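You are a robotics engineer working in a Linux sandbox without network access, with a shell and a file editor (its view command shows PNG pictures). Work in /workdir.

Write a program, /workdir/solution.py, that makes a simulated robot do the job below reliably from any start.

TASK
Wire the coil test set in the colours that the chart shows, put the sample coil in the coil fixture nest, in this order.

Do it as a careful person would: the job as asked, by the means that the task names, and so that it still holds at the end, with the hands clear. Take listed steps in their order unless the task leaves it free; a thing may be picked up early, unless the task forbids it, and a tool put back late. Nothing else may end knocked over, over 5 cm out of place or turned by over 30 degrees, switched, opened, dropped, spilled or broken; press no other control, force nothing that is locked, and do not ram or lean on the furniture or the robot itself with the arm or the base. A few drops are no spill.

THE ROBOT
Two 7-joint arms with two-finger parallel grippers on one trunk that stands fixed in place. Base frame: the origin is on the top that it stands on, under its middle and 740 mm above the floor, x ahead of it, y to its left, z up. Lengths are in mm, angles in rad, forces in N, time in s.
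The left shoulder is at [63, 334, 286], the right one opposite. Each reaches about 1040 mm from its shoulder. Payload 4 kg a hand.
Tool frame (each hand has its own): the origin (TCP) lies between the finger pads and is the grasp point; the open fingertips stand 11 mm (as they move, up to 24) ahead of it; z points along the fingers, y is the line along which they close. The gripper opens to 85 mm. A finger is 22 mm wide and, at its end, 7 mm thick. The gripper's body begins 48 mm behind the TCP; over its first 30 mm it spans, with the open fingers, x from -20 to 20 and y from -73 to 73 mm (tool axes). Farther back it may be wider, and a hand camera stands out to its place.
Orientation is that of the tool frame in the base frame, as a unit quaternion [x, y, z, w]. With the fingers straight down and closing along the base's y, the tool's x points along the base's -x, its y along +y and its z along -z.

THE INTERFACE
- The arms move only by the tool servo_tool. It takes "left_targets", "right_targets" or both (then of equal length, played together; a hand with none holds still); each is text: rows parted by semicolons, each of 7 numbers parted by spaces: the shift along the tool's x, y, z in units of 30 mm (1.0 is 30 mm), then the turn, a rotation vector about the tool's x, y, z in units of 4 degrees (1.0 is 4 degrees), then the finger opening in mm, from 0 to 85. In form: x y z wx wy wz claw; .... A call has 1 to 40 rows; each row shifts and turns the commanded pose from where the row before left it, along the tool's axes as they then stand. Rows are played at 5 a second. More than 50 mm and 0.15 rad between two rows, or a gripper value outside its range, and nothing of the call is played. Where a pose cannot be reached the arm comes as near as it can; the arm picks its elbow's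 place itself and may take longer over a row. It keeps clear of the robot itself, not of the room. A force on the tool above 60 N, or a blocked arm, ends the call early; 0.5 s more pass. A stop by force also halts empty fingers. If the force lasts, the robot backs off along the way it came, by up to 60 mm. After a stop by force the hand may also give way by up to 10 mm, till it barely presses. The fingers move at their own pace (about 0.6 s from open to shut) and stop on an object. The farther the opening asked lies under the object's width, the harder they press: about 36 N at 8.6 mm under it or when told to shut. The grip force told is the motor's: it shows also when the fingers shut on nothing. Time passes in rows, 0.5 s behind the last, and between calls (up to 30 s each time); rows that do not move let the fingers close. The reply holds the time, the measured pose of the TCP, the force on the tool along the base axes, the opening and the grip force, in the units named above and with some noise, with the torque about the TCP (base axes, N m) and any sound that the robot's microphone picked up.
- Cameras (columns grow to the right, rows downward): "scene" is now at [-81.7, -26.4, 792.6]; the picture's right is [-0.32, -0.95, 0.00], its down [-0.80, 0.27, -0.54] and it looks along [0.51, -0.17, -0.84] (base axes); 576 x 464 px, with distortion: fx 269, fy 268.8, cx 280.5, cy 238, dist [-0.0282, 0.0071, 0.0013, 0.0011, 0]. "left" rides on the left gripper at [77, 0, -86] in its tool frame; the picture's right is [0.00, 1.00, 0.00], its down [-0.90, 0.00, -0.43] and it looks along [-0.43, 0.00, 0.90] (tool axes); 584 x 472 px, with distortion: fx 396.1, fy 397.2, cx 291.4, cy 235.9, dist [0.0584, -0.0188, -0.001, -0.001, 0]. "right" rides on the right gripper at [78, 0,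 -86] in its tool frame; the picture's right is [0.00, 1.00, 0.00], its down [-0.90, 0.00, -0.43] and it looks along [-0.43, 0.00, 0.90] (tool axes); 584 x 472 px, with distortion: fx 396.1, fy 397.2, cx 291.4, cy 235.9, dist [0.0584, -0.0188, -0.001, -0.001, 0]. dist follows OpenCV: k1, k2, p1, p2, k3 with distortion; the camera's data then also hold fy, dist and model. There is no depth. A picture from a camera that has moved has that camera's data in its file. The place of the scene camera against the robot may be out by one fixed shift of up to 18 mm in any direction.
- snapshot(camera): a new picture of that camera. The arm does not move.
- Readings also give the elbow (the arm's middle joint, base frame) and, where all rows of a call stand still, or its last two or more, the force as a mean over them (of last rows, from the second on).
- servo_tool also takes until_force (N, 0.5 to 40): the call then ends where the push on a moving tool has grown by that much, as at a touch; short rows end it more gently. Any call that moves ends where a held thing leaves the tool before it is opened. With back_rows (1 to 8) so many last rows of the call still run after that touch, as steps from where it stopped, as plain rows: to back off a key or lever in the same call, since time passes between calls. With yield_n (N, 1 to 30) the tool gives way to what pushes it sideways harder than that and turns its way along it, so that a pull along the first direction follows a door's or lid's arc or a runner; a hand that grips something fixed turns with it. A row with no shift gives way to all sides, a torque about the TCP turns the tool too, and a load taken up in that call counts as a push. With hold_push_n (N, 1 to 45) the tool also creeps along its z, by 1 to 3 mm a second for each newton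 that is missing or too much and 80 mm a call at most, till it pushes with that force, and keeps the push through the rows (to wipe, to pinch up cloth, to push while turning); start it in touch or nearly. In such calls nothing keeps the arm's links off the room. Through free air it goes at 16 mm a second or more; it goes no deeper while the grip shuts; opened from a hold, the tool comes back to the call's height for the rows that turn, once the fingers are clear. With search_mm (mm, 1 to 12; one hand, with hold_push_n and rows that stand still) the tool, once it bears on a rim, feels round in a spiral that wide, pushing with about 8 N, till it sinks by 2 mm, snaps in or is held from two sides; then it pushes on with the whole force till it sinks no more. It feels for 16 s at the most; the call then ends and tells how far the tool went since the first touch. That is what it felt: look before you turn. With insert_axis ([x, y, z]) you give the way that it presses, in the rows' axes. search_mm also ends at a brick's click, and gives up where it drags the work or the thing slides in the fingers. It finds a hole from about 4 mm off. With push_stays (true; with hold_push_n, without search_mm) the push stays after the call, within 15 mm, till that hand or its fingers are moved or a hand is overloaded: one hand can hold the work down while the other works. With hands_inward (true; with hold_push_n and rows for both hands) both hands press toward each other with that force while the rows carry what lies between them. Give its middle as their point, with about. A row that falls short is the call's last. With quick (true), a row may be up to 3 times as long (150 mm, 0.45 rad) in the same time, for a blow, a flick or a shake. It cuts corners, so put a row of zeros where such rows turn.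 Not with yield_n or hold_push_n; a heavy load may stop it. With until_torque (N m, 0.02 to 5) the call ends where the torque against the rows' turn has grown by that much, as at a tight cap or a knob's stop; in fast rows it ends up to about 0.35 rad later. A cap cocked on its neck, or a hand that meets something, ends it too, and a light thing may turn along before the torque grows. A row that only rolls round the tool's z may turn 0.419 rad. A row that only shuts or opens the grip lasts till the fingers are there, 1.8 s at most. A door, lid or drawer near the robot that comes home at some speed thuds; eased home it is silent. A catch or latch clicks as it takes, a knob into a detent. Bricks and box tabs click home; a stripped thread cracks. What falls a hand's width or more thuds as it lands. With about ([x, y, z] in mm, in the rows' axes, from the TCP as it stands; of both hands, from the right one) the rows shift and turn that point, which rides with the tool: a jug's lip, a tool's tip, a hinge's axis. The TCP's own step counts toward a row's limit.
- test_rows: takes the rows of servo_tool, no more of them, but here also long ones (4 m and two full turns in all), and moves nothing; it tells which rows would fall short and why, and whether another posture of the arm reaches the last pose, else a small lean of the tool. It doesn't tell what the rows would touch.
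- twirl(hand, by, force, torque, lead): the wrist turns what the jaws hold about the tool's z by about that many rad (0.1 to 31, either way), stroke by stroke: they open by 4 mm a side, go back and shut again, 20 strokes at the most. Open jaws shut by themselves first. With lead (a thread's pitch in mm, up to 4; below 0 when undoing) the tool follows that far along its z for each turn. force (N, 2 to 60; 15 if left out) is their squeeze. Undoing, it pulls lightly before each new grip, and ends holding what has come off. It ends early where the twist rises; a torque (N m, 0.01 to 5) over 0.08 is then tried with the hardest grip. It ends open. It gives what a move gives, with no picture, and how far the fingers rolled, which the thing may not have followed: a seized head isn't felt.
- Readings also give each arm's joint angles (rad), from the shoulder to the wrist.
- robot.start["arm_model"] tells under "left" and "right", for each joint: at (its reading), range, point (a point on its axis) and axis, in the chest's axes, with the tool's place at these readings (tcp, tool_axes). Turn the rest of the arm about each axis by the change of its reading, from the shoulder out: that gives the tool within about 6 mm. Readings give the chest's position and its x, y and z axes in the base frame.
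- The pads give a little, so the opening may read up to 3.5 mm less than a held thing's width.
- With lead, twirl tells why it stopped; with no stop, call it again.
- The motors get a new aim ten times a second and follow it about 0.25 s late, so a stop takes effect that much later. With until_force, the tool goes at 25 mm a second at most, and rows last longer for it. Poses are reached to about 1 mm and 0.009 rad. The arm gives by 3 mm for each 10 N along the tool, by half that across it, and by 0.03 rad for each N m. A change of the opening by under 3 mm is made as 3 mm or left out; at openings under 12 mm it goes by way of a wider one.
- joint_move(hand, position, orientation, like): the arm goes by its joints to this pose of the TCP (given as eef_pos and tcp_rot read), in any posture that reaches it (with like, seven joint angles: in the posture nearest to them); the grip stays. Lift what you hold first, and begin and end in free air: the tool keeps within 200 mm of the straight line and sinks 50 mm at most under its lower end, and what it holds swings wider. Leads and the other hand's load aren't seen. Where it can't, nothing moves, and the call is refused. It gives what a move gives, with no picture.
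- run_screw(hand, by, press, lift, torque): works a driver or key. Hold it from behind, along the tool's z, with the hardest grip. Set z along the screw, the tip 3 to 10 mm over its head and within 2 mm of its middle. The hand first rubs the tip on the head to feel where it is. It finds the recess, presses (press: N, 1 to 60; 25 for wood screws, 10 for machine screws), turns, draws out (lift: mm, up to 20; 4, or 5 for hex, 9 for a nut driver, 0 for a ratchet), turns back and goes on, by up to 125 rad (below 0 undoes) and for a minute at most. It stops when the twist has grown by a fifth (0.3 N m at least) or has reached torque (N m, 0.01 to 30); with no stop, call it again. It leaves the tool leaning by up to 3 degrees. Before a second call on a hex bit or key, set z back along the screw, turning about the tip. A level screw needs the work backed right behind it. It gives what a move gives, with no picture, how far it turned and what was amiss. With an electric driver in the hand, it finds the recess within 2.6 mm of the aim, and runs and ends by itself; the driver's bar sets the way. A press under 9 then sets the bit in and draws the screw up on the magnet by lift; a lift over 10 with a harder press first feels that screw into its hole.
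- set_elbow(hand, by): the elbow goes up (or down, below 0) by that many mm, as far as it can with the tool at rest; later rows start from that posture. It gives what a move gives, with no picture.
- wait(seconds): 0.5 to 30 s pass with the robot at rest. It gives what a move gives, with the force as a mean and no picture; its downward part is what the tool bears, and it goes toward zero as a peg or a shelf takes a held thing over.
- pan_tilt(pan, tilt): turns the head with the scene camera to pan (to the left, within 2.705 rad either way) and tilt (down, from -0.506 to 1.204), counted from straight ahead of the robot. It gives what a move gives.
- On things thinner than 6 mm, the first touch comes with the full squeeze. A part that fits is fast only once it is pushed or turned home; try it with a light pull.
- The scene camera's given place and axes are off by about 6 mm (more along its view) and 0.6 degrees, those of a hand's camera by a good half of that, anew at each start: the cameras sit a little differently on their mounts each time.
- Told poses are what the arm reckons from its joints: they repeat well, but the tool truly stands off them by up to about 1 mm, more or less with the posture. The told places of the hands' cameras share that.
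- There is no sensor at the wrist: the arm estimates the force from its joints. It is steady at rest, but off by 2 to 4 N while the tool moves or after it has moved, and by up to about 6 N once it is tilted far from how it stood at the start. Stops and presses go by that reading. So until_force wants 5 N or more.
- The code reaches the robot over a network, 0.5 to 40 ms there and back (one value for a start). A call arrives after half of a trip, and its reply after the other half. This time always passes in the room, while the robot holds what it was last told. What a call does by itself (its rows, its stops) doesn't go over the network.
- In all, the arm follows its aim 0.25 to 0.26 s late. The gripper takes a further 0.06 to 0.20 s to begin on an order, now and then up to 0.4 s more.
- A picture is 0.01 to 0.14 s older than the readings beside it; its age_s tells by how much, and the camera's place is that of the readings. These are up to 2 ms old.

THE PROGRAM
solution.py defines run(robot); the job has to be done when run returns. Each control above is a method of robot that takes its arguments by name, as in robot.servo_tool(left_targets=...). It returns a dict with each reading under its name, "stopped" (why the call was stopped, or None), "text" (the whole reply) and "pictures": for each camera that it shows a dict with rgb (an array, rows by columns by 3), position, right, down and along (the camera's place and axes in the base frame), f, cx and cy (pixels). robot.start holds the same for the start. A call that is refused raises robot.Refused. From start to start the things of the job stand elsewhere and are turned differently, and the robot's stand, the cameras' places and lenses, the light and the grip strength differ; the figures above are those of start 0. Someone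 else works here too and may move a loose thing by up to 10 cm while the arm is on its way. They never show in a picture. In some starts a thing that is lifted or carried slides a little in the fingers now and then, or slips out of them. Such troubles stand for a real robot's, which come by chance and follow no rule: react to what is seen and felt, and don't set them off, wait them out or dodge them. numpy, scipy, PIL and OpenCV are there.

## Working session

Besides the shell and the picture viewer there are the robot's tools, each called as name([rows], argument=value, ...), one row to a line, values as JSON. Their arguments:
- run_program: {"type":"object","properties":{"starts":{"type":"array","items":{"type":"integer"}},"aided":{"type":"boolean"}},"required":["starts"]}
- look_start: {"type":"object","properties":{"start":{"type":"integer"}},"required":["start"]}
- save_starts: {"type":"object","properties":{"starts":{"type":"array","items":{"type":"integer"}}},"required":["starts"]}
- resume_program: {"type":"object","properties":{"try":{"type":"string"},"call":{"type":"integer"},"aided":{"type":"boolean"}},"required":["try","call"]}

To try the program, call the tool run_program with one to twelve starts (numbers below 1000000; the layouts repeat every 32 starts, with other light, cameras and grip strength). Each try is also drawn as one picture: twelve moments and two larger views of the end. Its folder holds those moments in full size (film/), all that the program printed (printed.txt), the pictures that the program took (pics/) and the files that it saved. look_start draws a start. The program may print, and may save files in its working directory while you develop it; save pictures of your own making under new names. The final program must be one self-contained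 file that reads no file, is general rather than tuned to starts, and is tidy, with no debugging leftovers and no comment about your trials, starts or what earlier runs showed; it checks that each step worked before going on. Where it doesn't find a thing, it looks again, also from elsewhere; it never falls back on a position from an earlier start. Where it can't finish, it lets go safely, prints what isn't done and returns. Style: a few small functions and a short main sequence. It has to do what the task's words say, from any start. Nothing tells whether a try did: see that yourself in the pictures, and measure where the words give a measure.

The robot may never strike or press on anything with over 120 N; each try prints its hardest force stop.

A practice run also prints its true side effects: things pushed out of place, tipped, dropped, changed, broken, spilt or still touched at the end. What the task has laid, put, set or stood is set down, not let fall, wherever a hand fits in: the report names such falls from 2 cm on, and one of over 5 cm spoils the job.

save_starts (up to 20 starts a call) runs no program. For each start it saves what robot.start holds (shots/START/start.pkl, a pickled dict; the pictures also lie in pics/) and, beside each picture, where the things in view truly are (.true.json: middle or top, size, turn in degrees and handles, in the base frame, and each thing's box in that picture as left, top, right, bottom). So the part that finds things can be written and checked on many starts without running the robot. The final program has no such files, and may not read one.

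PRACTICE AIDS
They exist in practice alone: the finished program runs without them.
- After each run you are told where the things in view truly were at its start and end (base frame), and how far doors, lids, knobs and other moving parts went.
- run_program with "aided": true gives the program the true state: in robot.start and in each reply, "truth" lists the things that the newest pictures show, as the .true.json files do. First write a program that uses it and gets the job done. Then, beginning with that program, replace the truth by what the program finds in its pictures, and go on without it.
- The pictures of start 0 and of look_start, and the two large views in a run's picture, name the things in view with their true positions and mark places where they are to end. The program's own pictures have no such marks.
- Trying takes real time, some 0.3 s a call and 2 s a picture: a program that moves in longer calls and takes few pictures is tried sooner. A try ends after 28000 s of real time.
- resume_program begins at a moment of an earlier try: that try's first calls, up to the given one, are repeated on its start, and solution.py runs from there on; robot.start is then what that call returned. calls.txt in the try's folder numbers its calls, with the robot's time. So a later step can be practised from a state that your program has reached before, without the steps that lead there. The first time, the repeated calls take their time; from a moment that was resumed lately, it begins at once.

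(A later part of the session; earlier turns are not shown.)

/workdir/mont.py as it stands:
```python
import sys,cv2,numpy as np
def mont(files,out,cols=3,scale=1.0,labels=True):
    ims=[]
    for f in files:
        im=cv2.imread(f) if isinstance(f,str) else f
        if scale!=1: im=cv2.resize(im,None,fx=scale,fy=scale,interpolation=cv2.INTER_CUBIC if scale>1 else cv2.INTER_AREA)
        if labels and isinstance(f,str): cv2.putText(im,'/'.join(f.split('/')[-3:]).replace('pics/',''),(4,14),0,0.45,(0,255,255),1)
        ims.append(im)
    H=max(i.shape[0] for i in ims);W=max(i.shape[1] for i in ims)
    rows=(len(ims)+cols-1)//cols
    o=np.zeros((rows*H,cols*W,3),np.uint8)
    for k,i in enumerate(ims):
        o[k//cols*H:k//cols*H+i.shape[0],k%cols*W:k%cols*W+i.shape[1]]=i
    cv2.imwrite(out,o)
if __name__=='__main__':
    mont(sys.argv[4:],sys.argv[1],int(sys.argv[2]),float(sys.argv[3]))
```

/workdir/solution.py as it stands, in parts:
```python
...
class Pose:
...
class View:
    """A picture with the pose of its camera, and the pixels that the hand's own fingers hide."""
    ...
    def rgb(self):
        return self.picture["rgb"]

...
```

run_program(starts=[26,4], aided=true)

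```text
start 26: the program ran to its end; ended at 106 s after 59 calls; force stops 0; side effects: none; picture: runs/009_start26/film.png
truly, at the start (base frame, mm): red lead middle [471.0, -332.0, 2.0]; red plug middle [204.0, -316.0, 7.0], turned 87.0 degrees; red plug middle [738.0, -348.0, 7.0], turned -93.0 degrees; black lead middle [429.0, -186.0, 6.0]; black plug middle [170.0, -183.0, 7.0], turned 10.0 degrees; black plug middle [689.0, -169.0, 7.0], turned 77.0 degrees; yellow lead middle [572.0, -288.0, 2.0]; yellow plug middle [306.0, -268.0, 7.0], turned 91.0 degrees; yellow plug middle [837.0, -320.0, 7.0], turned -97.0 degrees; green lead middle [537.0, -190.0, 3.0]; green plug middle [279.0, -254.0, 7.0], turned 101.0 degrees; green plug middle [796.0, -138.0, 7.0], turned -88.0 degrees; blue lead middle [518.0, -228.0, 5.0]; blue plug middle [289.0, -127.0, 7.0], turned 44.0 degrees; blue plug middle [732.0, -159.0, 7.0], turned -33.0 degrees; sample coil middle [880.0, -148.0, 21.0], turned 79.0 degrees
truly, at the end (base frame, mm): red lead middle [471.0, -332.0, 2.0]; red plug middle [204.0, -316.0, 7.0], turned 87.0 degrees; red plug middle [738.0, -348.0, 7.0], turned -93.0 degrees; black lead middle [429.0, -186.0, 6.0]; black plug middle [170.0, -183.0, 7.0], turned 10.0 degrees; black plug middle [689.0, -169.0, 7.0], turned 77.0 degrees; yellow lead middle [572.0, -288.0, 2.0]; yellow plug middle [306.0, -268.0, 7.0], turned 91.0 degrees; yellow plug middle [837.0, -320.0, 7.0], turned -97.0 degrees; green lead middle [537.0, -190.0, 3.0]; green plug middle [279.0, -254.0, 7.0], turned 101.0 degrees; green plug middle [796.0, -138.0, 7.0], turned -88.0 degrees; blue lead middle [518.0, -228.0, 5.0]; blue plug middle [289.0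, -127.0, 7.0], turned 44.0 degrees; blue plug middle [732.0, -159.0, 7.0], turned -33.0 degrees; sample coil middle [880.0, -148.0, 21.0], turned 79.0 degrees
[[ 205.06  255.06  365.04  414.9   510.82  556.78  602.82  648.88  745.01  795.09]
 [-100.1  -100.07 -100.03 -100.    -99.96  -99.94  -99.92  -99.9   -99.86  -99.83]
 [  31.31   31.31   31.31   31.31   31.31   31.31   31.31   31.31   31.31   31.31]] [ 1.62 -2.49  5.52] [-5.69 -2.3   0.63] 41.7
chart0 [ -49.66 -129.84  220.1 ] [-0.389, 0.75, -0.01, 1.705, -1.007, 1.452, -0.635] 48.2
chart1 [-50.13 -60.04 259.6 ] [-0.188, 0.557, -0.005, 1.73, -0.986, 1.304, -0.874] 49.6
survey0 [-359.24  -86.5   276.  ] [1.216, -0.052, -0.012, 2.094, 0.295, 1.363, -2.375] 55.6
survey1 [-79.54 -86.03 275.3 ] [0.768, 0.36, 0.253, 1.6, 0.314, 1.213, -1.693] 57.7
survey2 [ 177.65 -108.04  275.6 ] [0.344, 0.766, 0.112, 0.888, 0.204, 1.222, -0.841] 59.9
survey3 [ 260.84 -141.48  246.4 ] [0.014, 1.03, -0.552, 0.511, 0.565, 1.333, 2.855] 72.2
nest [ 24.3    8.53 177.6 ] [0.208, 0.819, -0.047, 1.11, -0.344, 1.342, 1.955] 76.5
coil [271.57 -73.48 136.7 ] [0.131, 1.086, -0.045, 0.674, -0.115, 1.026, 0.426] 82.8
grip0 [-152.24  146.61  481.8 ] [-0.871, 0.305, -1.836, 1.48, 0.304, 1.166, 3.051] 98.6
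grip1 [-152.24  146.61  481.8 ] [-0.871, 0.305, -1.836, 1.48, 0.304, 1.166, 3.051] 98.6
Pose(at=array([-61.92, -49.73, 329.9 ]), axes=array([[ 0.86,  0.51, -0.  ],
       [ 0.51, -0.86, -0.  ],
       [-0.  , -0.  , -1.  ]]))
grip2 [-152.24  146.61  481.8 ] [-0.871, 0.305, -1.836, 1.48, 0.304, 1.166, 3.051] 98.6
Pose(at=array([-62.52, -50.03, 330.  ]), axes=array([[ 0.51, -0.86,  0.  ],
       [-0.86, -0.51,  0.  ],
       [ 0.  ,  0.  , -1.  ]]))

start 4: the program ran to its end; ended at 71 s after 49 calls; force stops 0; side effects: none; picture: runs/009_start4/film.png
truly, at the start (base frame, mm): red lead middle [645.0, 296.0, 2.0]; red plug middle [912.0, 284.0, 7.0], turned -93.0 degrees; red plug middle [379.0, 308.0, 7.0], turned 87.0 degrees; black lead middle [415.0, 161.0, 3.0]; black plug middle [678.0, 124.0, 7.0], turned -95.0 degrees; black plug middle [152.0, 166.0, 7.0], turned 97.0 degrees; yellow lead middle [603.0, 146.0, 3.0]; yellow plug middle [870.0, 158.0, 7.0], turned -88.0 degrees; yellow plug middle [337.0, 127.0, 7.0], turned 94.0 degrees; green lead middle [541.0, 243.0, 2.0]; green plug middle [275.0, 230.0, 7.0], turned 93.0 degrees; blue lead middle [433.0, 150.0, 2.0]; blue plug middle [699.0, 168.0, 7.0], turned -86.0 degrees; blue plug middle [168.0, 128.0, 7.0], turned 94.0 degrees; sample coil middle [98.0, -4.0, 21.0], turned -117.0 degrees; coil fixture nest top [470.0, 45.0, 62.0], turned 180.0 degrees
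truly, at the end (base frame, mm): red lead middle [645.0, 296.0, 2.0]; red plug middle [912.0, 284.0, 7.0], turned -93.0 degrees; red plug middle [379.0, 308.0, 7.0], turned 87.0 degrees; black lead middle [415.0, 161.0, 3.0]; black plug middle [678.0, 124.0, 7.0], turned -95.0 degrees; black plug middle [152.0, 166.0, 7.0], turned 97.0 degrees; yellow lead middle [603.0, 146.0, 3.0]; yellow plug middle [870.0, 158.0, 7.0], turned -88.0 degrees; yellow plug middle [337.0, 127.0, 7.0], turned 94.0 degrees; green lead middle [541.0, 243.0, 2.0]; green plug middle [275.0, 230.0, 7.0], turned 93.0 degrees; blue lead middle [433.0, 150.0, 2.0]; blue plug middle [699.0, 168.0, 7.0], turned -86.0 degrees; blue plug middle [168.0, 128.0, 7.0], turned 94.0 degrees; sample coil middle [98.0, -4.0, 21.0], turned -117.0 degrees; coil fixture nest top [470.0, 45.0, 62.0], turned 180.0 degrees
[[846.87 796.6  686.32 635.92 539.77 493.79 447.87 402.01 306.06 256.09]
 [ 98.24  98.37  98.66  98.8   99.05  99.17  99.29  99.42  99.67  99.8 ]
 [ 30.36  30.36  30.36  30.36  30.36  30.36  30.36  30.36  30.36  30.36]] [-0.    1.07 -2.12] [-1.7  -3.31  0.38] 45.1
chart0 [ -50.25 -130.71  220.  ] [-0.485, 0.784, -0.185, 1.646, -0.929, 1.379, -0.724] 47.5
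chart1 [-49.54 -60.01 260.3 ] [-0.295, 0.593, -0.178, 1.674, -0.911, 1.246, -0.953] 48.9
survey0 [-270.13 -138.7   268.9 ] [0.155, 0.691, -0.007, 1.052, 0.075, 1.018, -0.182] 53.3
survey1 [   2.45 -168.27  268.5 ] [-0.014, 0.089, -0.024, 1.977, -0.269, 0.754, 0.681] 57.4
survey2 [ 231.53 -199.07  268.8 ] [-0.415, -0.182, 0.021, 2.229, -0.361, 1.281, 2.149] 63.3
survey3 [ 301.51 -192.38  269.2 ] [-0.183, -0.244, 0.126, 2.267, -0.225, 1.405, 2.468] 65.2
nest [  1.29   4.82 171.5 ] [0.202, 0.478, -0.103, 1.796, -0.456, 0.812, 1.588] 68.0
coil [327.93 102.89 130.3 ] [0.653, 0.532, -0.508, 1.972, -0.122, 0.869, 2.107] 71.1
```

```bash
cd /workdir; cat > dv.py <<'E'
import pickle,glob,json
from solution import *
from mont import mont
np.set_printoptions(suppress=True,precision=2,linewidth=160)
def load(f):
    d=pickle.load(open(f,'rb')); v=View(d['picture'],Pose(d['at'],d['axes']),d['hidden']); v.d=d; return v
def show(v,mask=True):
    im=np.ascontiguousarray(v.rgb[...,::-1]).copy()
    if mask and v.hidden is not None: cv2.drawContours(im,cv2.findContours(v.hidden.astype(np.uint8),0,1)[0],-1,(255,0,255),1)
    return im
E
python3 - <<'E'
from dv import *
a='runs/009_start26/';b='runs/009_start4/'
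fs=[a+'chart0',a+'survey0',a+'survey2',a+'coil',b+'chart0',b+'survey0',b+'survey2',b+'coil',a+'nest',b+'nest',a+'grip0',a+'grip1']
mont([show(load(f+'.pkl')) for f in fs],'v/a.png',4,0.8)
E
```

```text
(no output)
```

View /workdir/v/a.png

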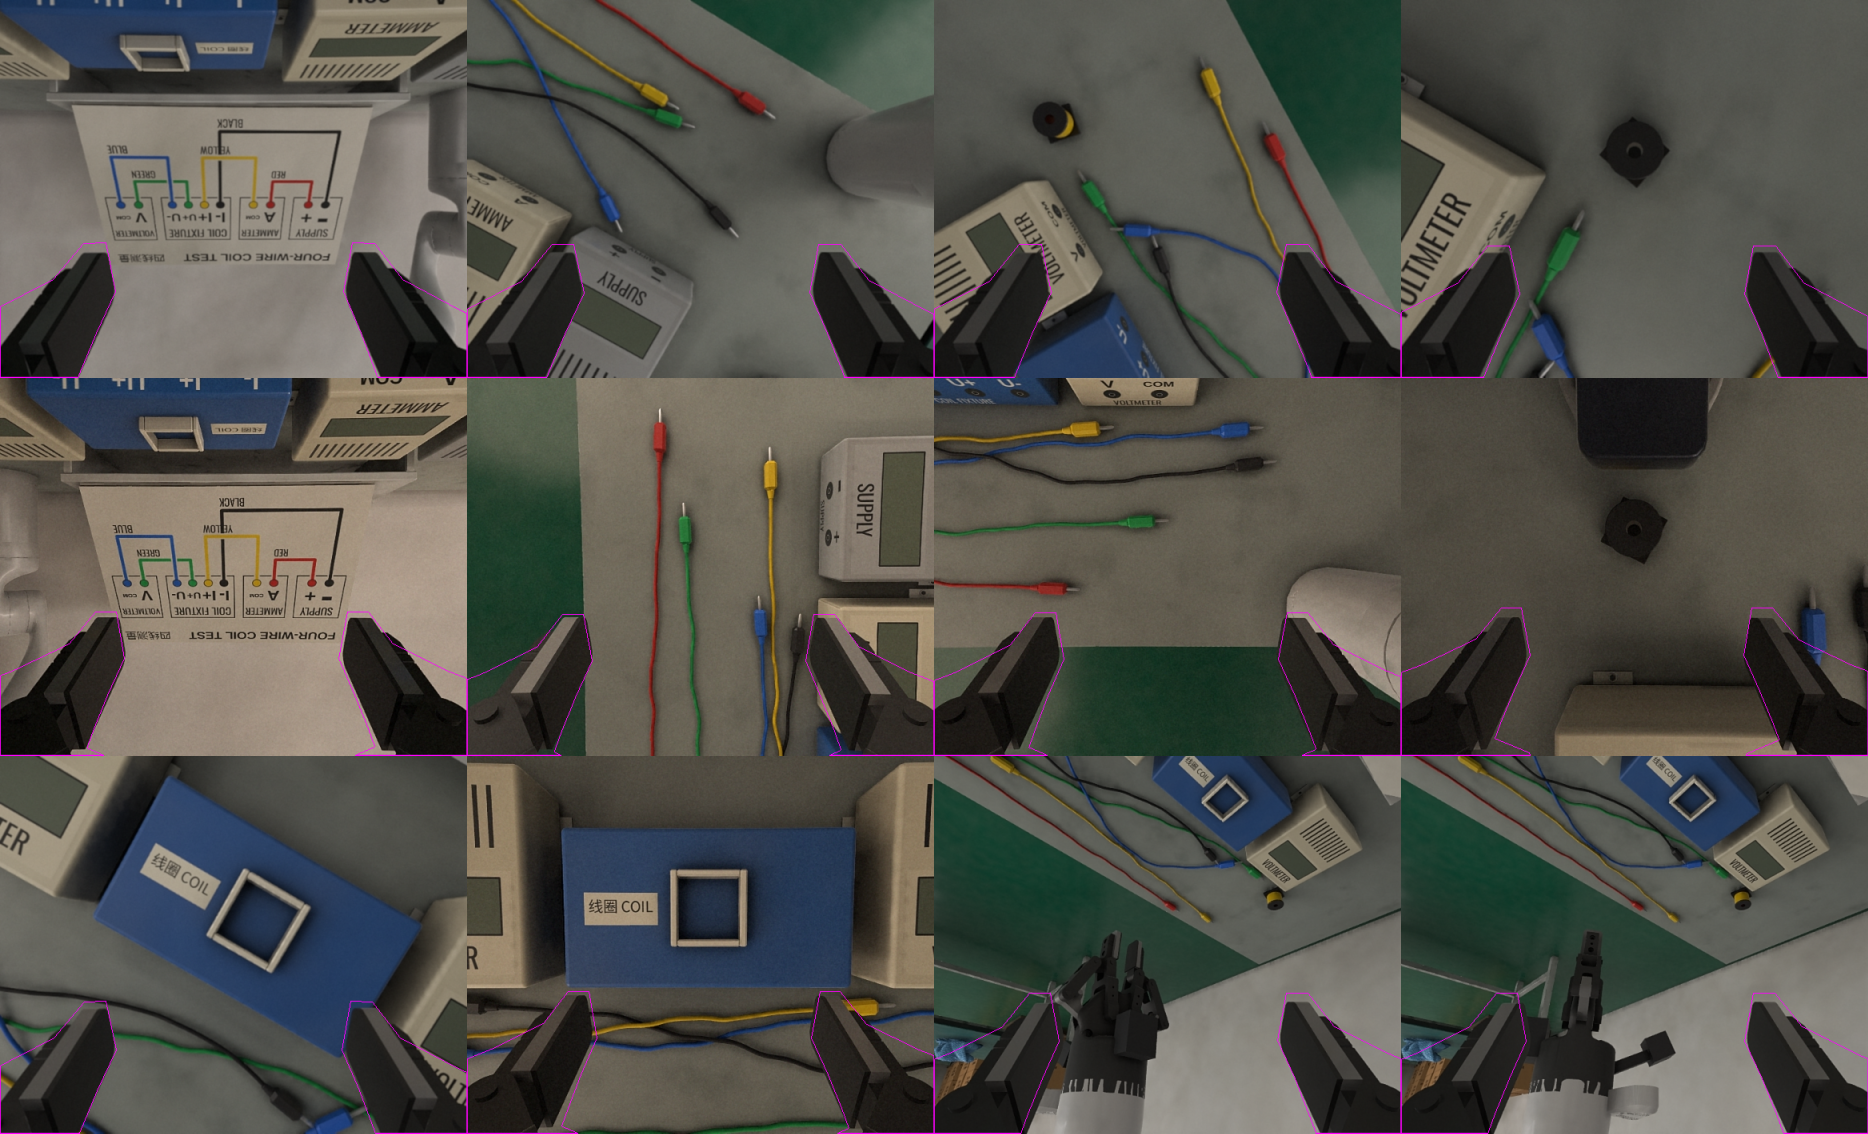

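```bash
cd /workdir; ls; cat build.sh; wc -l src/*.py dev/*.py; cat src/a_base.py
```

```text
__pycache__
build.sh
cal0.pkl
cal0.py
cam0.py
dev
dv.py
kin0.py
lib0.py
mont.py
pics
runs
shots
solution.py
src
start0
v
#!/bin/bash
# build.sh [devfile...]: concatenates the sources and optional dev hooks into solution.py
cd /workdir; cat src/*.py "$@" > solution.py; python3 -m py_compile solution.py
  185 src/a_base.py
  209 src/b_hand.py
  117 src/c_setup.py
   32 dev/collect.py
  543 total
"""Wires the coil test set as its chart shows, then puts the sample coil in the fixture's nest.

The arm on the side of the leads does the work. Places are given in the bench frame: x runs along
the row of sockets from left to right, y points into the sockets, z is the height over the bench.
"""
from dataclasses import dataclass, field, replace
from itertools import combinations, product

import cv2
import numpy as np
from scipy import ndimage, sparse
from scipy.optimize import least_squares
from scipy.spatial.transform import Rotation

UP = np.array([0.0, 0.0, 1.0])
INWARD = np.array([0.0, 1.0, 0.0])
COLOURS = ("red", "yellow", "green", "blue", "black")
HUES = {"red": 0.0, "yellow": 48.0, "green": 135.0, "blue": 220.0}
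CASE_TOP = 64.0  # height of the instruments
OPEN = 85.0
SHUT = 0.0
TRAVEL_Z = 170.0  # the empty hand changes its posture at this height or above


class Unfinished(Exception):
    """The job can't be taken any further."""


# ---------------------------------------------------------------- geometry

def vec(*values):
    return np.array(values, float)


def norm(vector):
    return np.linalg.norm(vector, axis=-1)


def turn(vector):
    """Rotation matrix of a rotation vector."""
    return cv2.Rodrigues(np.asarray(vector, float))[0]


def turn_between(first, second):
    """Rotation vector, in the first frame's axes, that leads to the second frame."""
    return Rotation.from_matrix(first.T @ second).as_rotvec()


def level(heading):
    return vec(np.cos(heading), np.sin(heading), 0.0)


def heading_of(vector):
    return np.arctan2(vector[1], vector[0])


def wrap(angle, period=2 * np.pi):
    return (angle + period / 2) % period - period / 2


def disc(diameter):
    return cv2.getStructuringElement(cv2.MORPH_ELLIPSE, (diameter, diameter))


def opened(mask, diameter):
    return cv2.morphologyEx(mask.astype(np.uint8), cv2.MORPH_OPEN, disc(diameter)) > 0


def grown(mask, diameter):
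    return cv2.dilate(mask.astype(np.uint8), disc(diameter)) > 0


def largest_blob(mask):
    labels, count = ndimage.label(mask)
    return labels == 1 + np.argmax(np.bincount(labels.ravel())[1:]) if count else mask


def attitude(heading, lean=0.0, roll=0.0, flipped=False):
    """Tool axes with the fingers down, leaning forward along a heading and rolled about it (rad).

    The camera is behind the fingers and looks ahead; flipped, it is ahead and looks back.
    """
    ahead = level(heading)
    z = np.sin(lean) * ahead - np.cos(lean) * UP
    x = (np.cos(lean) * ahead + np.sin(lean) * UP) * (1 if flipped else -1)
    return turn(roll * ahead) @ np.column_stack([x, np.cross(z, x), z])


@dataclass
class Pose:
    at: np.ndarray
    axes: np.ndarray

    def __call__(self, points):
        """Points of this frame, in the outer frame."""
        return self.at + np.asarray(points, float) @ self.axes.T

    def __matmul__(self, other):
        return Pose(self(other.at), self.axes @ other.axes)

    def __add__(self, shift):
        return Pose(self.at + shift, self.axes)

    def inverse(self):
        return Pose(-self.at @ self.axes, self.axes.T)

    def toward(self, other, share):
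        return Pose(self.at + share * (other.at - self.at),
                    self.axes @ turn(share * turn_between(self.axes, other.axes)))

    def at_height(self, z):
        return self + (z - self.at[2]) * UP


def small_move(values):
    """Pose of a shift (mm) followed by a rotation vector."""
    return Pose(np.asarray(values[:3], float), turn(values[3:6]))


class Grid:
    """A raster on a plane: a corner, and the steps from column to column and from row to row."""

    def __init__(self, corner, across, down, columns, rows):
        self.corner, self.across, self.down = vec(*corner), vec(*across), vec(*down)
        self.shape, self.step = (int(rows), int(columns)), norm(self.across)

    @classmethod
    def flat(cls, low, high, z, step):
        return cls((low[0], low[1], z), (step, 0, 0), (0, step, 0),
                   (high[0] - low[0]) / step, (high[1] - low[1]) / step)

    def point(self, row, column):
        return self.corner + np.multiply.outer(row, self.down) + np.multiply.outer(column, self.across)

    def points(self):
        return self.point(*np.indices(self.shape))

    def cells(self, points):
        """Row and column indices of the cells nearest to the points."""
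        offset = (np.asarray(points) - self.corner) / self.step ** 2
        return tuple(np.clip(np.rint(offset @ axis).astype(int), 0, size - 1)
                     for axis, size in zip((self.down, self.across), self.shape))


@dataclass
class View:
    """A picture with the pose of its camera, and the pixels that the hand's own fingers hide."""
    picture: dict
    camera: Pose
    hidden: np.ndarray = None
    memo: dict = field(default_factory=dict)

    @property
    def rgb(self):
        return self.picture["rgb"]

    def project(self, points):
        local = self.camera.inverse()(points)
        flat = np.clip(local[..., :2] / np.maximum(local[..., 2:], 1.0), -1.5, 1.5)
        x, y, pic = flat[..., 0], flat[..., 1], self.picture
        k1, k2, p1, p2, k3 = pic.get("dist", np.zeros(5))
        r2 = x * x + y * y
        gain = 1 + r2 * (k1 + r2 * (k2 + r2 * k3))
        column = x * gain + 2 * p1 * x * y + p2 * (r2 + 2 * x * x)
        row = y * gain + 2 * p2 * x * y + p1 * (r2 + 2 * y * y)
        return np.stack([pic["cx"] + pic["f"] * column, pic["cy"] + pic.get("fy", pic["f"]) * row], -1)

    def sample(self, image, points):
        """Values of a picture-sized image at a raster of points in space; 0 outside the picture."""
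        pixels = self.project(points).astype(np.float32)
        return cv2.remap(image.astype(np.float32), pixels[..., 0], pixels[..., 1], cv2.INTER_LINEAR)

    def sees(self, points):
        free = np.ones(self.rgb.shape[:2]) if self.hidden is None else ~self.hidden
        return self.sample(free, points) > 0.99

    def outline(self, points):
        """Mask of the pixels covered by the convex hull of some points in space."""
        mask = np.zeros(self.rgb.shape[:2], np.uint8)
        cv2.fillConvexPoly(mask, cv2.convexHull(np.rint(self.project(points)).astype(np.int32)), 1)
        return mask > 0


def camera_of(picture):
    return Pose(vec(*picture["position"]), np.column_stack([picture[k] for k in ("right", "down", "along")]))
```

```bash
cd /workdir; cat src/b_hand.py; cat src/c_setup.py; cat dev/collect.py; cat dv.py mont.py
```

```text
# ---------------------------------------------------------------- the arm

UPPER_ARM, FOREARM, WRIST_TO_TCP = 421.0, 314.5, 309.5
JOINT_LIMITS = vec(2.9, 2.1, 2.6, 2.47, 2.5, 1.95, 2.9)  # a little inside the true ones
SWIVELS = np.radians(np.arange(-60, 61, 10))
FINGER_HALF_WIDTH = 11.0
FINGER_THICKNESS = 7.5
# Sections through a finger and its links: distance from the tip, half width, thickness.
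FINGER_SECTIONS = ((0, 11, 7.5), (18, 11, 8.5), (30, 12, 17), (42, 14, 28), (52, 19, 33))


def tip_reach(opening):
    """How far the fingertips stand ahead of the TCP at an opening."""
    return np.sqrt(57.5 ** 2 - (opening / 2 - 5.7) ** 2) - 33.2


def box_corners(xs, ys, zs):
    return np.array(list(product(xs, ys, zs)), float)


def finger_sections(opening, side):
    """Corners of each section through one finger, in tool axes."""
    return [box_corners((-half, half), (side * opening / 2, side * (opening / 2 + thick)),
                        (tip_reach(opening) - back,)) for back, half, thick in FINGER_SECTIONS]


def hand_points(opening):
    """Points on the outside of the fingers, the gripper's body and the camera, in tool axes."""
    parts = []
    for side in (-1, 1):
        sections = finger_sections(opening, side) + [box_corners((-19, 19), (side * 20, side * 67), (-66,))]
        parts += [a + share * (b - a) for a, b in zip(sections, sections[1:]) for share in (0, 0.33, 0.67)]
    parts.append(box_corners((-20, 0, 20), (-67, -33, 0, 33, 67), (-66, -85)))
    parts.append(box_corners((-40, 0, 40), (-44, 0, 44), (-85, -140)))
    parts.append(box_corners((60, 96), (-47, -16, 16, 47), (-78, -115)))
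    return np.vstack(parts)


def euler_zyz(matrices):
    """Angles of z-y-z turns, the middle one positive, for a stack of rotation matrices."""
    return (np.arctan2(matrices[:, 1, 2], matrices[:, 0, 2]), np.arccos(np.clip(matrices[:, 2, 2], -1, 1)),
            np.arctan2(matrices[:, 2, 1], -matrices[:, 2, 0]))


def postures(shoulder, mirror, pose):
    """Joint angles that reach a pose (base frame) for each swivel of the elbow, and the strain of each."""
    line = pose((0, 0, -WRIST_TO_TCP)) - shoulder
    span = norm(line)
    if not 230 < span < UPPER_ARM + FOREARM - 5:
        return np.zeros((len(SWIVELS), 7)), np.full(len(SWIVELS), np.inf)
    line = line / span
    side = np.cross(UP, line) / norm(np.cross(UP, line))
    hinge = np.outer(np.cos(SWIVELS), side) + np.outer(np.sin(SWIVELS), np.cross(line, side))
    rise = np.arccos((UPPER_ARM ** 2 + span ** 2 - FOREARM ** 2) / (2 * UPPER_ARM * span))
    upper = np.cos(rise) * line + np.sin(rise) * np.cross(line, hinge)
    fore = (span * line - UPPER_ARM * upper) / FOREARM
    q1, q2, q3 = euler_zyz(np.stack([np.cross(hinge, upper), hinge, upper], -1))
    back = np.abs(q3) > 2.0
    q1, q2, q3 = wrap(q1 + np.pi * back), np.where(back, -q2, q2), wrap(q3 + np.pi * back)
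    q4 = np.arccos(np.sum(upper * fore, -1))
    q5, q6, q7 = euler_zyz(np.stack([np.cross(hinge, fore), hinge, fore], 1) @ (pose.axes * (-1, -1, 1)))
    joints = np.column_stack([mirror * q1, q2, -mirror * q3, q4, -mirror * q5, q6, -mirror * q7])
    margins = np.column_stack([JOINT_LIMITS - np.abs(joints), q6 - 0.25, upper[:, 2] - 0.05])
    strain = SWIVELS ** 2 + np.sum(np.clip(1 - margins / 0.3, 0, None) ** 2, -1)
    return joints, np.where(margins.min(-1) < 0, np.inf, strain)


class Hand:
    """One arm with its gripper and camera. Poses are given in `frame`."""

    def __init__(self, robot, side, frame):
        self.robot, self.side, self.frame = robot, side, frame
        self.mount = small_move(np.zeros(6))  # the camera's true seat against the told one
        self.reading, self.claw = robot.start, OPEN
        self.aim = self.pose
        joint = vec(*robot.start["arm_model"][side]["point"][0]) + robot.start["chest position"]
        self.foot, self.shoulder = joint * (1, 1, 0), vec(joint[0], joint[1], robot.start["chest position"][2])

    def read(self, name):
        return self.reading[f"{self.side}_{name}"]

    @property
    def pose(self):
        told = Pose(vec(*self.read("eef_pos")), Rotation.from_quat(self.read("tcp_rot")).as_matrix())
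        return self.frame.inverse() @ told

    @property
    def width(self):
        return self.read("gripper_width")

    def shift_frame(self, change):
        self.frame, self.aim = self.frame @ change, change.inverse() @ self.aim

    def plan(self, *poses):
        """The strain of passing through some poses, and the best joint angles for the first."""
        total, first, last = 0.0, None, None
        for pose in poses:
            joints, strain = postures(self.shoulder, 1 if self.side == "right" else -1, self.frame @ pose)
            if last is not None:
                strain = np.where(np.abs(joints - last)[:, [0, 4, 6]].max(-1) < 2.2, strain, np.inf)
            last = joints[np.argmin(strain)]
            total, first = max(total, strain.min()), last if first is None else first
            if total == np.inf:
                break
        return total, first

    def rows(self, poses, step):
        """Rows that lead from the present aim through the poses, `step` mm at a time at most."""
        rows, last = [], self.aim
        for pose in poses:
            spin = turn_between(last.axes, pose.axes)
            count = int(np.ceil(max(norm(pose.at - last.at) / step, norm(spin) / min(0.14, step / 200), 0.5)))
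            for k in range(count):
                shift = (pose.at - last.at) @ last.toward(pose, k / count).axes
                rows.append([*shift / count / 30, *spin / count / np.radians(4), self.claw])
            last = pose
        return rows

    def targets(self, rows):
        return {f"{self.side}_targets": "; ".join(" ".join(f"{v:.4f}" for v in row) for row in rows)}

    def play(self, rows, **options):
        """Play rows; False if the call was stopped."""
        for first in range(0, len(rows), 40):
            self.reading = self.robot.servo_tool(**self.targets(rows[first:first + 40]), **options)
            if self.reading["stopped"]:
                self.aim = self.pose
                return False
        return True

    def arrived(self, pose):
        return norm(self.pose.at - pose.at) < 4 and norm(turn_between(self.pose.axes, pose.axes)) < 0.04

    def move(self, *poses, step=40.0, **options):
        """Go through the poses on straight lines; True if the hand got to the last one."""
        if not self.play(self.rows(poses, step) + [[0] * 6 + [self.claw]], **options):
            return False
        self.aim = poses[-1] if self.arrived(poses[-1]) or options else self.pose
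        return self.arrived(poses[-1])

    def grip(self, opening):
        self.claw = opening
        self.play([[0] * 6 + [opening]])
        return self.width

    def swing(self, pose, joints):
        """Go to a pose in free air by the joints, into the posture nearest to the given one."""
        goal = self.frame @ pose
        try:
            self.reading = self.robot.joint_move(
                hand=self.side, position=goal.at.tolist(), like=joints.tolist(),
                orientation=Rotation.from_matrix(goal.axes).as_quat().tolist())
        except self.robot.Refused:
            return False
        self.aim = pose if self.arrived(pose) else self.pose
        return self.arrived(pose)

    def travel(self, pose, joints=None):
        """Take the empty hand over everything on the bench to a pose, in a good posture."""
        joints = self.plan(pose)[1] if joints is None else joints
        if np.abs(joints - self.read("joint angles")).max() < 0.9 and min(self.aim.at[2], pose.at[2]) > 80:
            if self.move(pose):
                return True
        if self.aim.at[2] < TRAVEL_Z - 5:
            self.move(self.aim.at_height(TRAVEL_Z))
        high = pose.at_height(max(pose.at[2], TRAVEL_Z))
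        if not self.swing(high, joints) and not self.move(high):
            return False
        return self.move(pose)

    def look(self):
        picture = self.robot.snapshot(camera=self.side)["pictures"][self.side]
        view = View(picture, self.frame.inverse() @ camera_of(picture) @ self.mount)
        view.hidden = self.finger_mask(view)
        return view

    def finger_mask(self, view):
        hidden = np.zeros(view.rgb.shape[:2], bool)
        for side in (-1, 1):
            sections = finger_sections(self.width, side) + [box_corners((-19, 19), (side * 20, side * 70), (-50,))]
            for near, far in zip(sections, sections[1:]):
                hidden |= view.outline(self.pose(np.vstack([near, far])))
        return hidden

    def camera_seat(self):
        """The camera's pose in tool axes."""
        told = self.robot.start
        tool = Pose(vec(*told[f"{self.side}_eef_pos"]), Rotation.from_quat(told[f"{self.side}_tcp_rot"]).as_matrix())
        return tool.inverse() @ camera_of(told["pictures"][self.side]) @ self.mount

    def facing(self, point, axes, distance, dip=0.0):
        """The tool pose that shows a point at a distance, `dip` rad under the picture's middle."""
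        return Pose(point - axes @ self.camera_seat()(distance * vec(0, np.sin(dip), np.cos(dip))), axes)

    def look_down(self, point, distance):
        """A picture of a point from as straight above as the arm allows, or None."""
        choices = []
        for heading, lean in product(np.radians(np.arange(0, 360, 30)), np.radians([-22, -10, 5, 20])):
            pose = self.facing(point, attitude(heading, lean), distance, dip=-0.12)
            strain, joints = self.plan(pose)
            effort = 0.15 * np.abs(joints - self.read("joint angles")).max()
            if pose.at[2] > 95 and pose((0, 0, -WRIST_TO_TCP))[1] < 120:
                choices.append((strain + effort + 4 * lean, pose, joints))
        for cost, pose, joints in sorted(choices, key=lambda choice: choice[0])[:3]:
            if cost < np.inf and self.travel(pose, joints):
                return self.look()
        return None


# ---------------------------------------------------------------- the test set

FIXTURE_HALF_DEPTH = 55.0
SOCKET_COUNT = 10


def spot_layout(picture):
    """A rough bench frame from a scene picture: at the blue fixture's face, facing the chart."""
    view = View(picture, camera_of(picture))
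    points = Grid.flat((0, -640), (1100, 640), CASE_TOP, 4).points()
    flat = view.sample(view.rgb, points)
    red, green, blue = np.moveaxis(flat / np.median(flat[np.abs(points[..., 1]) < 300], axis=0), -1, 0)
    top = largest_blob(opened((blue > 1.5 * red + 0.05) & (blue > 1.15 * green), 3))
    if top.sum() < 450:
        return None
    middle = np.mean(np.percentile(points[top], (3, 97), axis=0), axis=0)
    printed = np.abs(np.gradient(np.log(green + 0.1), axis=1)) > 0.08  # the chart has many edges across the row
    beside = [np.all(np.abs(points - middle - (50, side * 250, 0)) < (220, 130, 1), -1) for side in (1, -1)]
    left, right = (printed[area].mean() for area in beside)
    if max(left, right) < 1.5 * min(left, right):
        return None
    axes = turn(UP * (0.0 if left > right else np.pi))
    return Pose(middle * (1, 1, 0) - FIXTURE_HALF_DEPTH * axes[:, 1], axes)


def find_layout(robot):
    frame = spot_layout(robot.start["pictures"]["scene"])
    for pan in (0.0, -0.4, 0.4):
        if frame is None:
            robot.pan_tilt(pan=pan, tilt=1.0)
            frame = spot_layout(robot.snapshot(camera="scene")["pictures"]["scene"])
    if frame is None:
        raise Unfinished("the test set wasn't found")
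    return frame


def park(hand):
    """Lift the spare hand over the chart, out of the other's way."""
    high = hand.aim.at_height(540.0)
    hand.move(high, Pose(hand.frame.inverse()(vec(330, 0.7 * hand.foot[1], 540)), high.axes))


def spot_sockets(view, face):
    """Pixels of the sockets (dark discs round a metal ring) on an upright plane near y = face."""
    grid = Grid((view.camera.at[0] - 320, face, 62), (0.5, 0, 0), (0, 0, -0.5), 1280, 128)
    radius = np.hypot(*(np.indices((49, 49)) - 24)) / 2
    pattern = np.clip(2 * (radius - 8.75), 0, 1) + 0.8 * np.clip(1.3 - 2 * np.abs(radius - 2.85), 0, 1)
    score = cv2.matchTemplate(view.sample(view.rgb.max(-1), grid.points()),
                              cv2.GaussianBlur(pattern.astype(np.float32), (0, 0), 1), cv2.TM_CCOEFF_NORMED)
    found = []
    for row, column in np.argwhere((score == cv2.dilate(score, disc(31)))[1:-1, 1:-1] & (score[1:-1, 1:-1] > 0.86)) + 1:
        down, across = score[row - 1:row + 2, column], score[row, column - 1:column + 2]
        shift = [0.5 * (a - c) / (a - 2 * b + c - 1e-9) for a, b, c in (down, across)]
        point = grid.point(row + 24 + shift[0], column + 24 + shift[1])
        if view.sees(point + box_corners((-9, 9), (0,), (-9, 9))[None]).all():
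            found.append(point)
    return found


def fit_sockets(hand, sightings, places):
    """Fit the row of sockets and the camera's seat to the sightings (told camera, picture, socket, pixel).

    Returns the row's frame, the sockets in that frame and the typical miss in pixels.
    """
    def unpack(values):
        row = Pose(vec(0, values[6], 0), turn(UP * values[7]))
        return row, np.column_stack([values[9:], np.zeros(len(places)), np.full(len(places), values[8])])

    def misses(values):
        row, sockets = unpack(values)
        seen = [View(picture, camera @ small_move(values)).project(row(sockets[index])) - pixel
                for camera, picture, index, pixel in sightings]
        return np.concatenate([*seen, values[:3] / 30, values[3:6] / 0.03, values[6:8] / (100, 0.2)])

    start = np.r_[np.zeros(6), np.mean(places, 0)[1], 0.0, np.mean(places, 0)[2], np.array(places)[:, 0]]
    fit = least_squares(misses, start, loss="soft_l1", f_scale=0.5, x_scale="jac")
    hand.mount = small_move(fit.x)
    return (*unpack(fit.x), np.median(np.abs(fit.fun)))


def socket_viewpoints(hand):
    """Poses that show the instruments' faces: first from the front, then from all angles."""
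    shots = [(0, 0, 30, 330), (0, 0, 42, 200), (-260, 0, 30, 330), (240, 0, 30, 330), (0, 0, 0, 190),
             (0, 45, 20, 220), (0, -45, 20, 220), (-330, 0, 20, 240), (200, 0, 20, 220),
             (-180, 0, 35, 380), (150, 0, 35, 380), (-380, 20, 25, 300), (330, -20, 25, 300)]
    for x, yaw, lean, distance in shots:
        poses = [hand.facing(vec(x, 0, 30), attitude(np.radians(90 + yaw), np.radians(lean), np.radians(roll)),
                             distance, dip=-0.05) for roll in (0, 15, -15, 30, -30)]
        costs = [hand.plan(pose)[0] + 0.3 * k for k, pose in enumerate(poses)]
        if min(costs) < np.inf:
            yield poses[np.argmin(costs)]


def find_sockets(hand):
    """Find all sockets, calibrate the hand's camera on them and set the bench frame by their row."""
    places, sightings = [], []
    for count, pose in enumerate(socket_viewpoints(hand), 1):
        if not hand.travel(pose):
            continue
        view = hand.look()
        for point in spot_sockets(view, np.mean(places, 0)[1] if places else 0.0):
            gaps = [abs(point[0] - place[0]) for place in places]
            if not gaps or min(gaps) > 24:
                places.append(point)
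            index = np.argmin([abs(point[0] - place[0]) for place in places])
            sightings.append((view.camera @ hand.mount.inverse(), view.picture, index, view.project(point)))
        if count < 2 or len(places) < 3:
            continue
        row, sockets, miss = fit_sockets(hand, sightings, places)
        places = list(row(sockets))
        sure = sockets[np.bincount([sighting[2] for sighting in sightings]) > (count < 11)]
        if count >= 9 and len(sure) == SOCKET_COUNT and miss < 0.6:
            hand.shift_frame(row)
            return sure[np.argsort(sure[:, 0])]
    raise Unfinished("the sockets weren't all found")


def run(robot):
    import pickle
    np.set_printoptions(suppress=True, precision=2, linewidth=150)
    def save(name, view):
        if view is None: print('NO VIEW', name); return
        pickle.dump(dict(picture=view.picture, at=view.camera.at, axes=view.camera.axes, hidden=view.hidden, frame=(hand.frame.at, hand.frame.axes),
                         truth=hand.reading.get('truth'), pose=(hand.pose.at, hand.pose.axes)), open(name + '.pkl', 'wb'))
        print(name, hand.pose.at, hand.read('joint angles'), hand.reading['clock'])
    frame = find_layout(robot)
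    sides = ('right', 'left') if frame.axes[0, 0] > 0 else ('left', 'right')
    hand, spare = (Hand(robot, side, frame) for side in sides)
    park(spare)
    sockets = find_sockets(hand)
    print(hand.frame(sockets).T, hand.mount.at, Rotation.from_matrix(hand.mount.axes).as_rotvec() * 1000, hand.reading['clock'])
    for k, (x, y, z, lean) in enumerate([(-50, -130, 220, 65), (-50, -60, 260, 55)]):
        hand.travel(Pose(vec(x, y, z), attitude(np.pi / 2, np.radians(lean)))); save('chart%d' % k, hand.look())
    for k, x in enumerate((-330, -50, 230, 400 if sides[0] == 'right' else 330)):
        save('survey%d' % k, hand.look_down(vec(x, -140, 0), 380))
    save('nest', hand.look_down(vec(0, 55, 62), 220))
    coil = [t for t in robot.start['truth'] if t['name'] == 'sample coil'][0]
    at = hand.frame.inverse()(vec(*coil['centre']))
    save('coil', hand.look_down(at, 220))
    if sides[0] == 'right':
        hand.travel(Pose(hand.frame.inverse()(vec(500, -150, 330)), attitude(np.pi / 2, 0))); hand.grip(22)
        spare.frame = hand.frame; spare.aim = spare.pose
        spare.move(Pose(hand.frame.inverse()(vec(400, 60, 480)), attitude(-np.pi / 3, np.radians(40))))
        main, hand = hand, spare
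        save('grip0', spare.look()); 
        main.move(Pose(main.aim.at, attitude(np.pi * 1.17, 0))); save('grip1', spare.look()); print(main.pose)
        main.move(Pose(main.aim.at, attitude(np.pi * .67, 0))); save('grip2', spare.look()); print(main.pose)
import pickle,glob,json
from solution import *
from mont import mont
np.set_printoptions(suppress=True,precision=2,linewidth=160)
def load(f):
    d=pickle.load(open(f,'rb')); v=View(d['picture'],Pose(d['at'],d['axes']),d['hidden']); v.d=d; return v
def show(v,mask=True):
    im=np.ascontiguousarray(v.rgb[...,::-1]).copy()
    if mask and v.hidden is not None: cv2.drawContours(im,cv2.findContours(v.hidden.astype(np.uint8),0,1)[0],-1,(255,0,255),1)
    return im
import sys,cv2,numpy as np
def mont(files,out,cols=3,scale=1.0,labels=True):
    ims=[]
    for f in files:
        im=cv2.imread(f) if isinstance(f,str) else f
        if scale!=1: im=cv2.resize(im,None,fx=scale,fy=scale,interpolation=cv2.INTER_CUBIC if scale>1 else cv2.INTER_AREA)
        if labels and isinstance(f,str): cv2.putText(im,'/'.join(f.split('/')[-3:]).replace('pics/',''),(4,14),0,0.45,(0,255,255),1)
        ims.append(im)
    H=max(i.shape[0] for i in ims);W=max(i.shape[1] for i in ims)
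    rows=(len(ims)+cols-1)//cols
    o=np.zeros((rows*H,cols*W,3),np.uint8)
    for k,i in enumerate(ims):
        o[k//cols*H:k//cols*H+i.shape[0],k%cols*W:k%cols*W+i.shape[1]]=i
    cv2.imwrite(out,o)
if __name__=='__main__':
    mont(sys.argv[4:],sys.argv[1],int(sys.argv[2]),float(sys.argv[3]))
```

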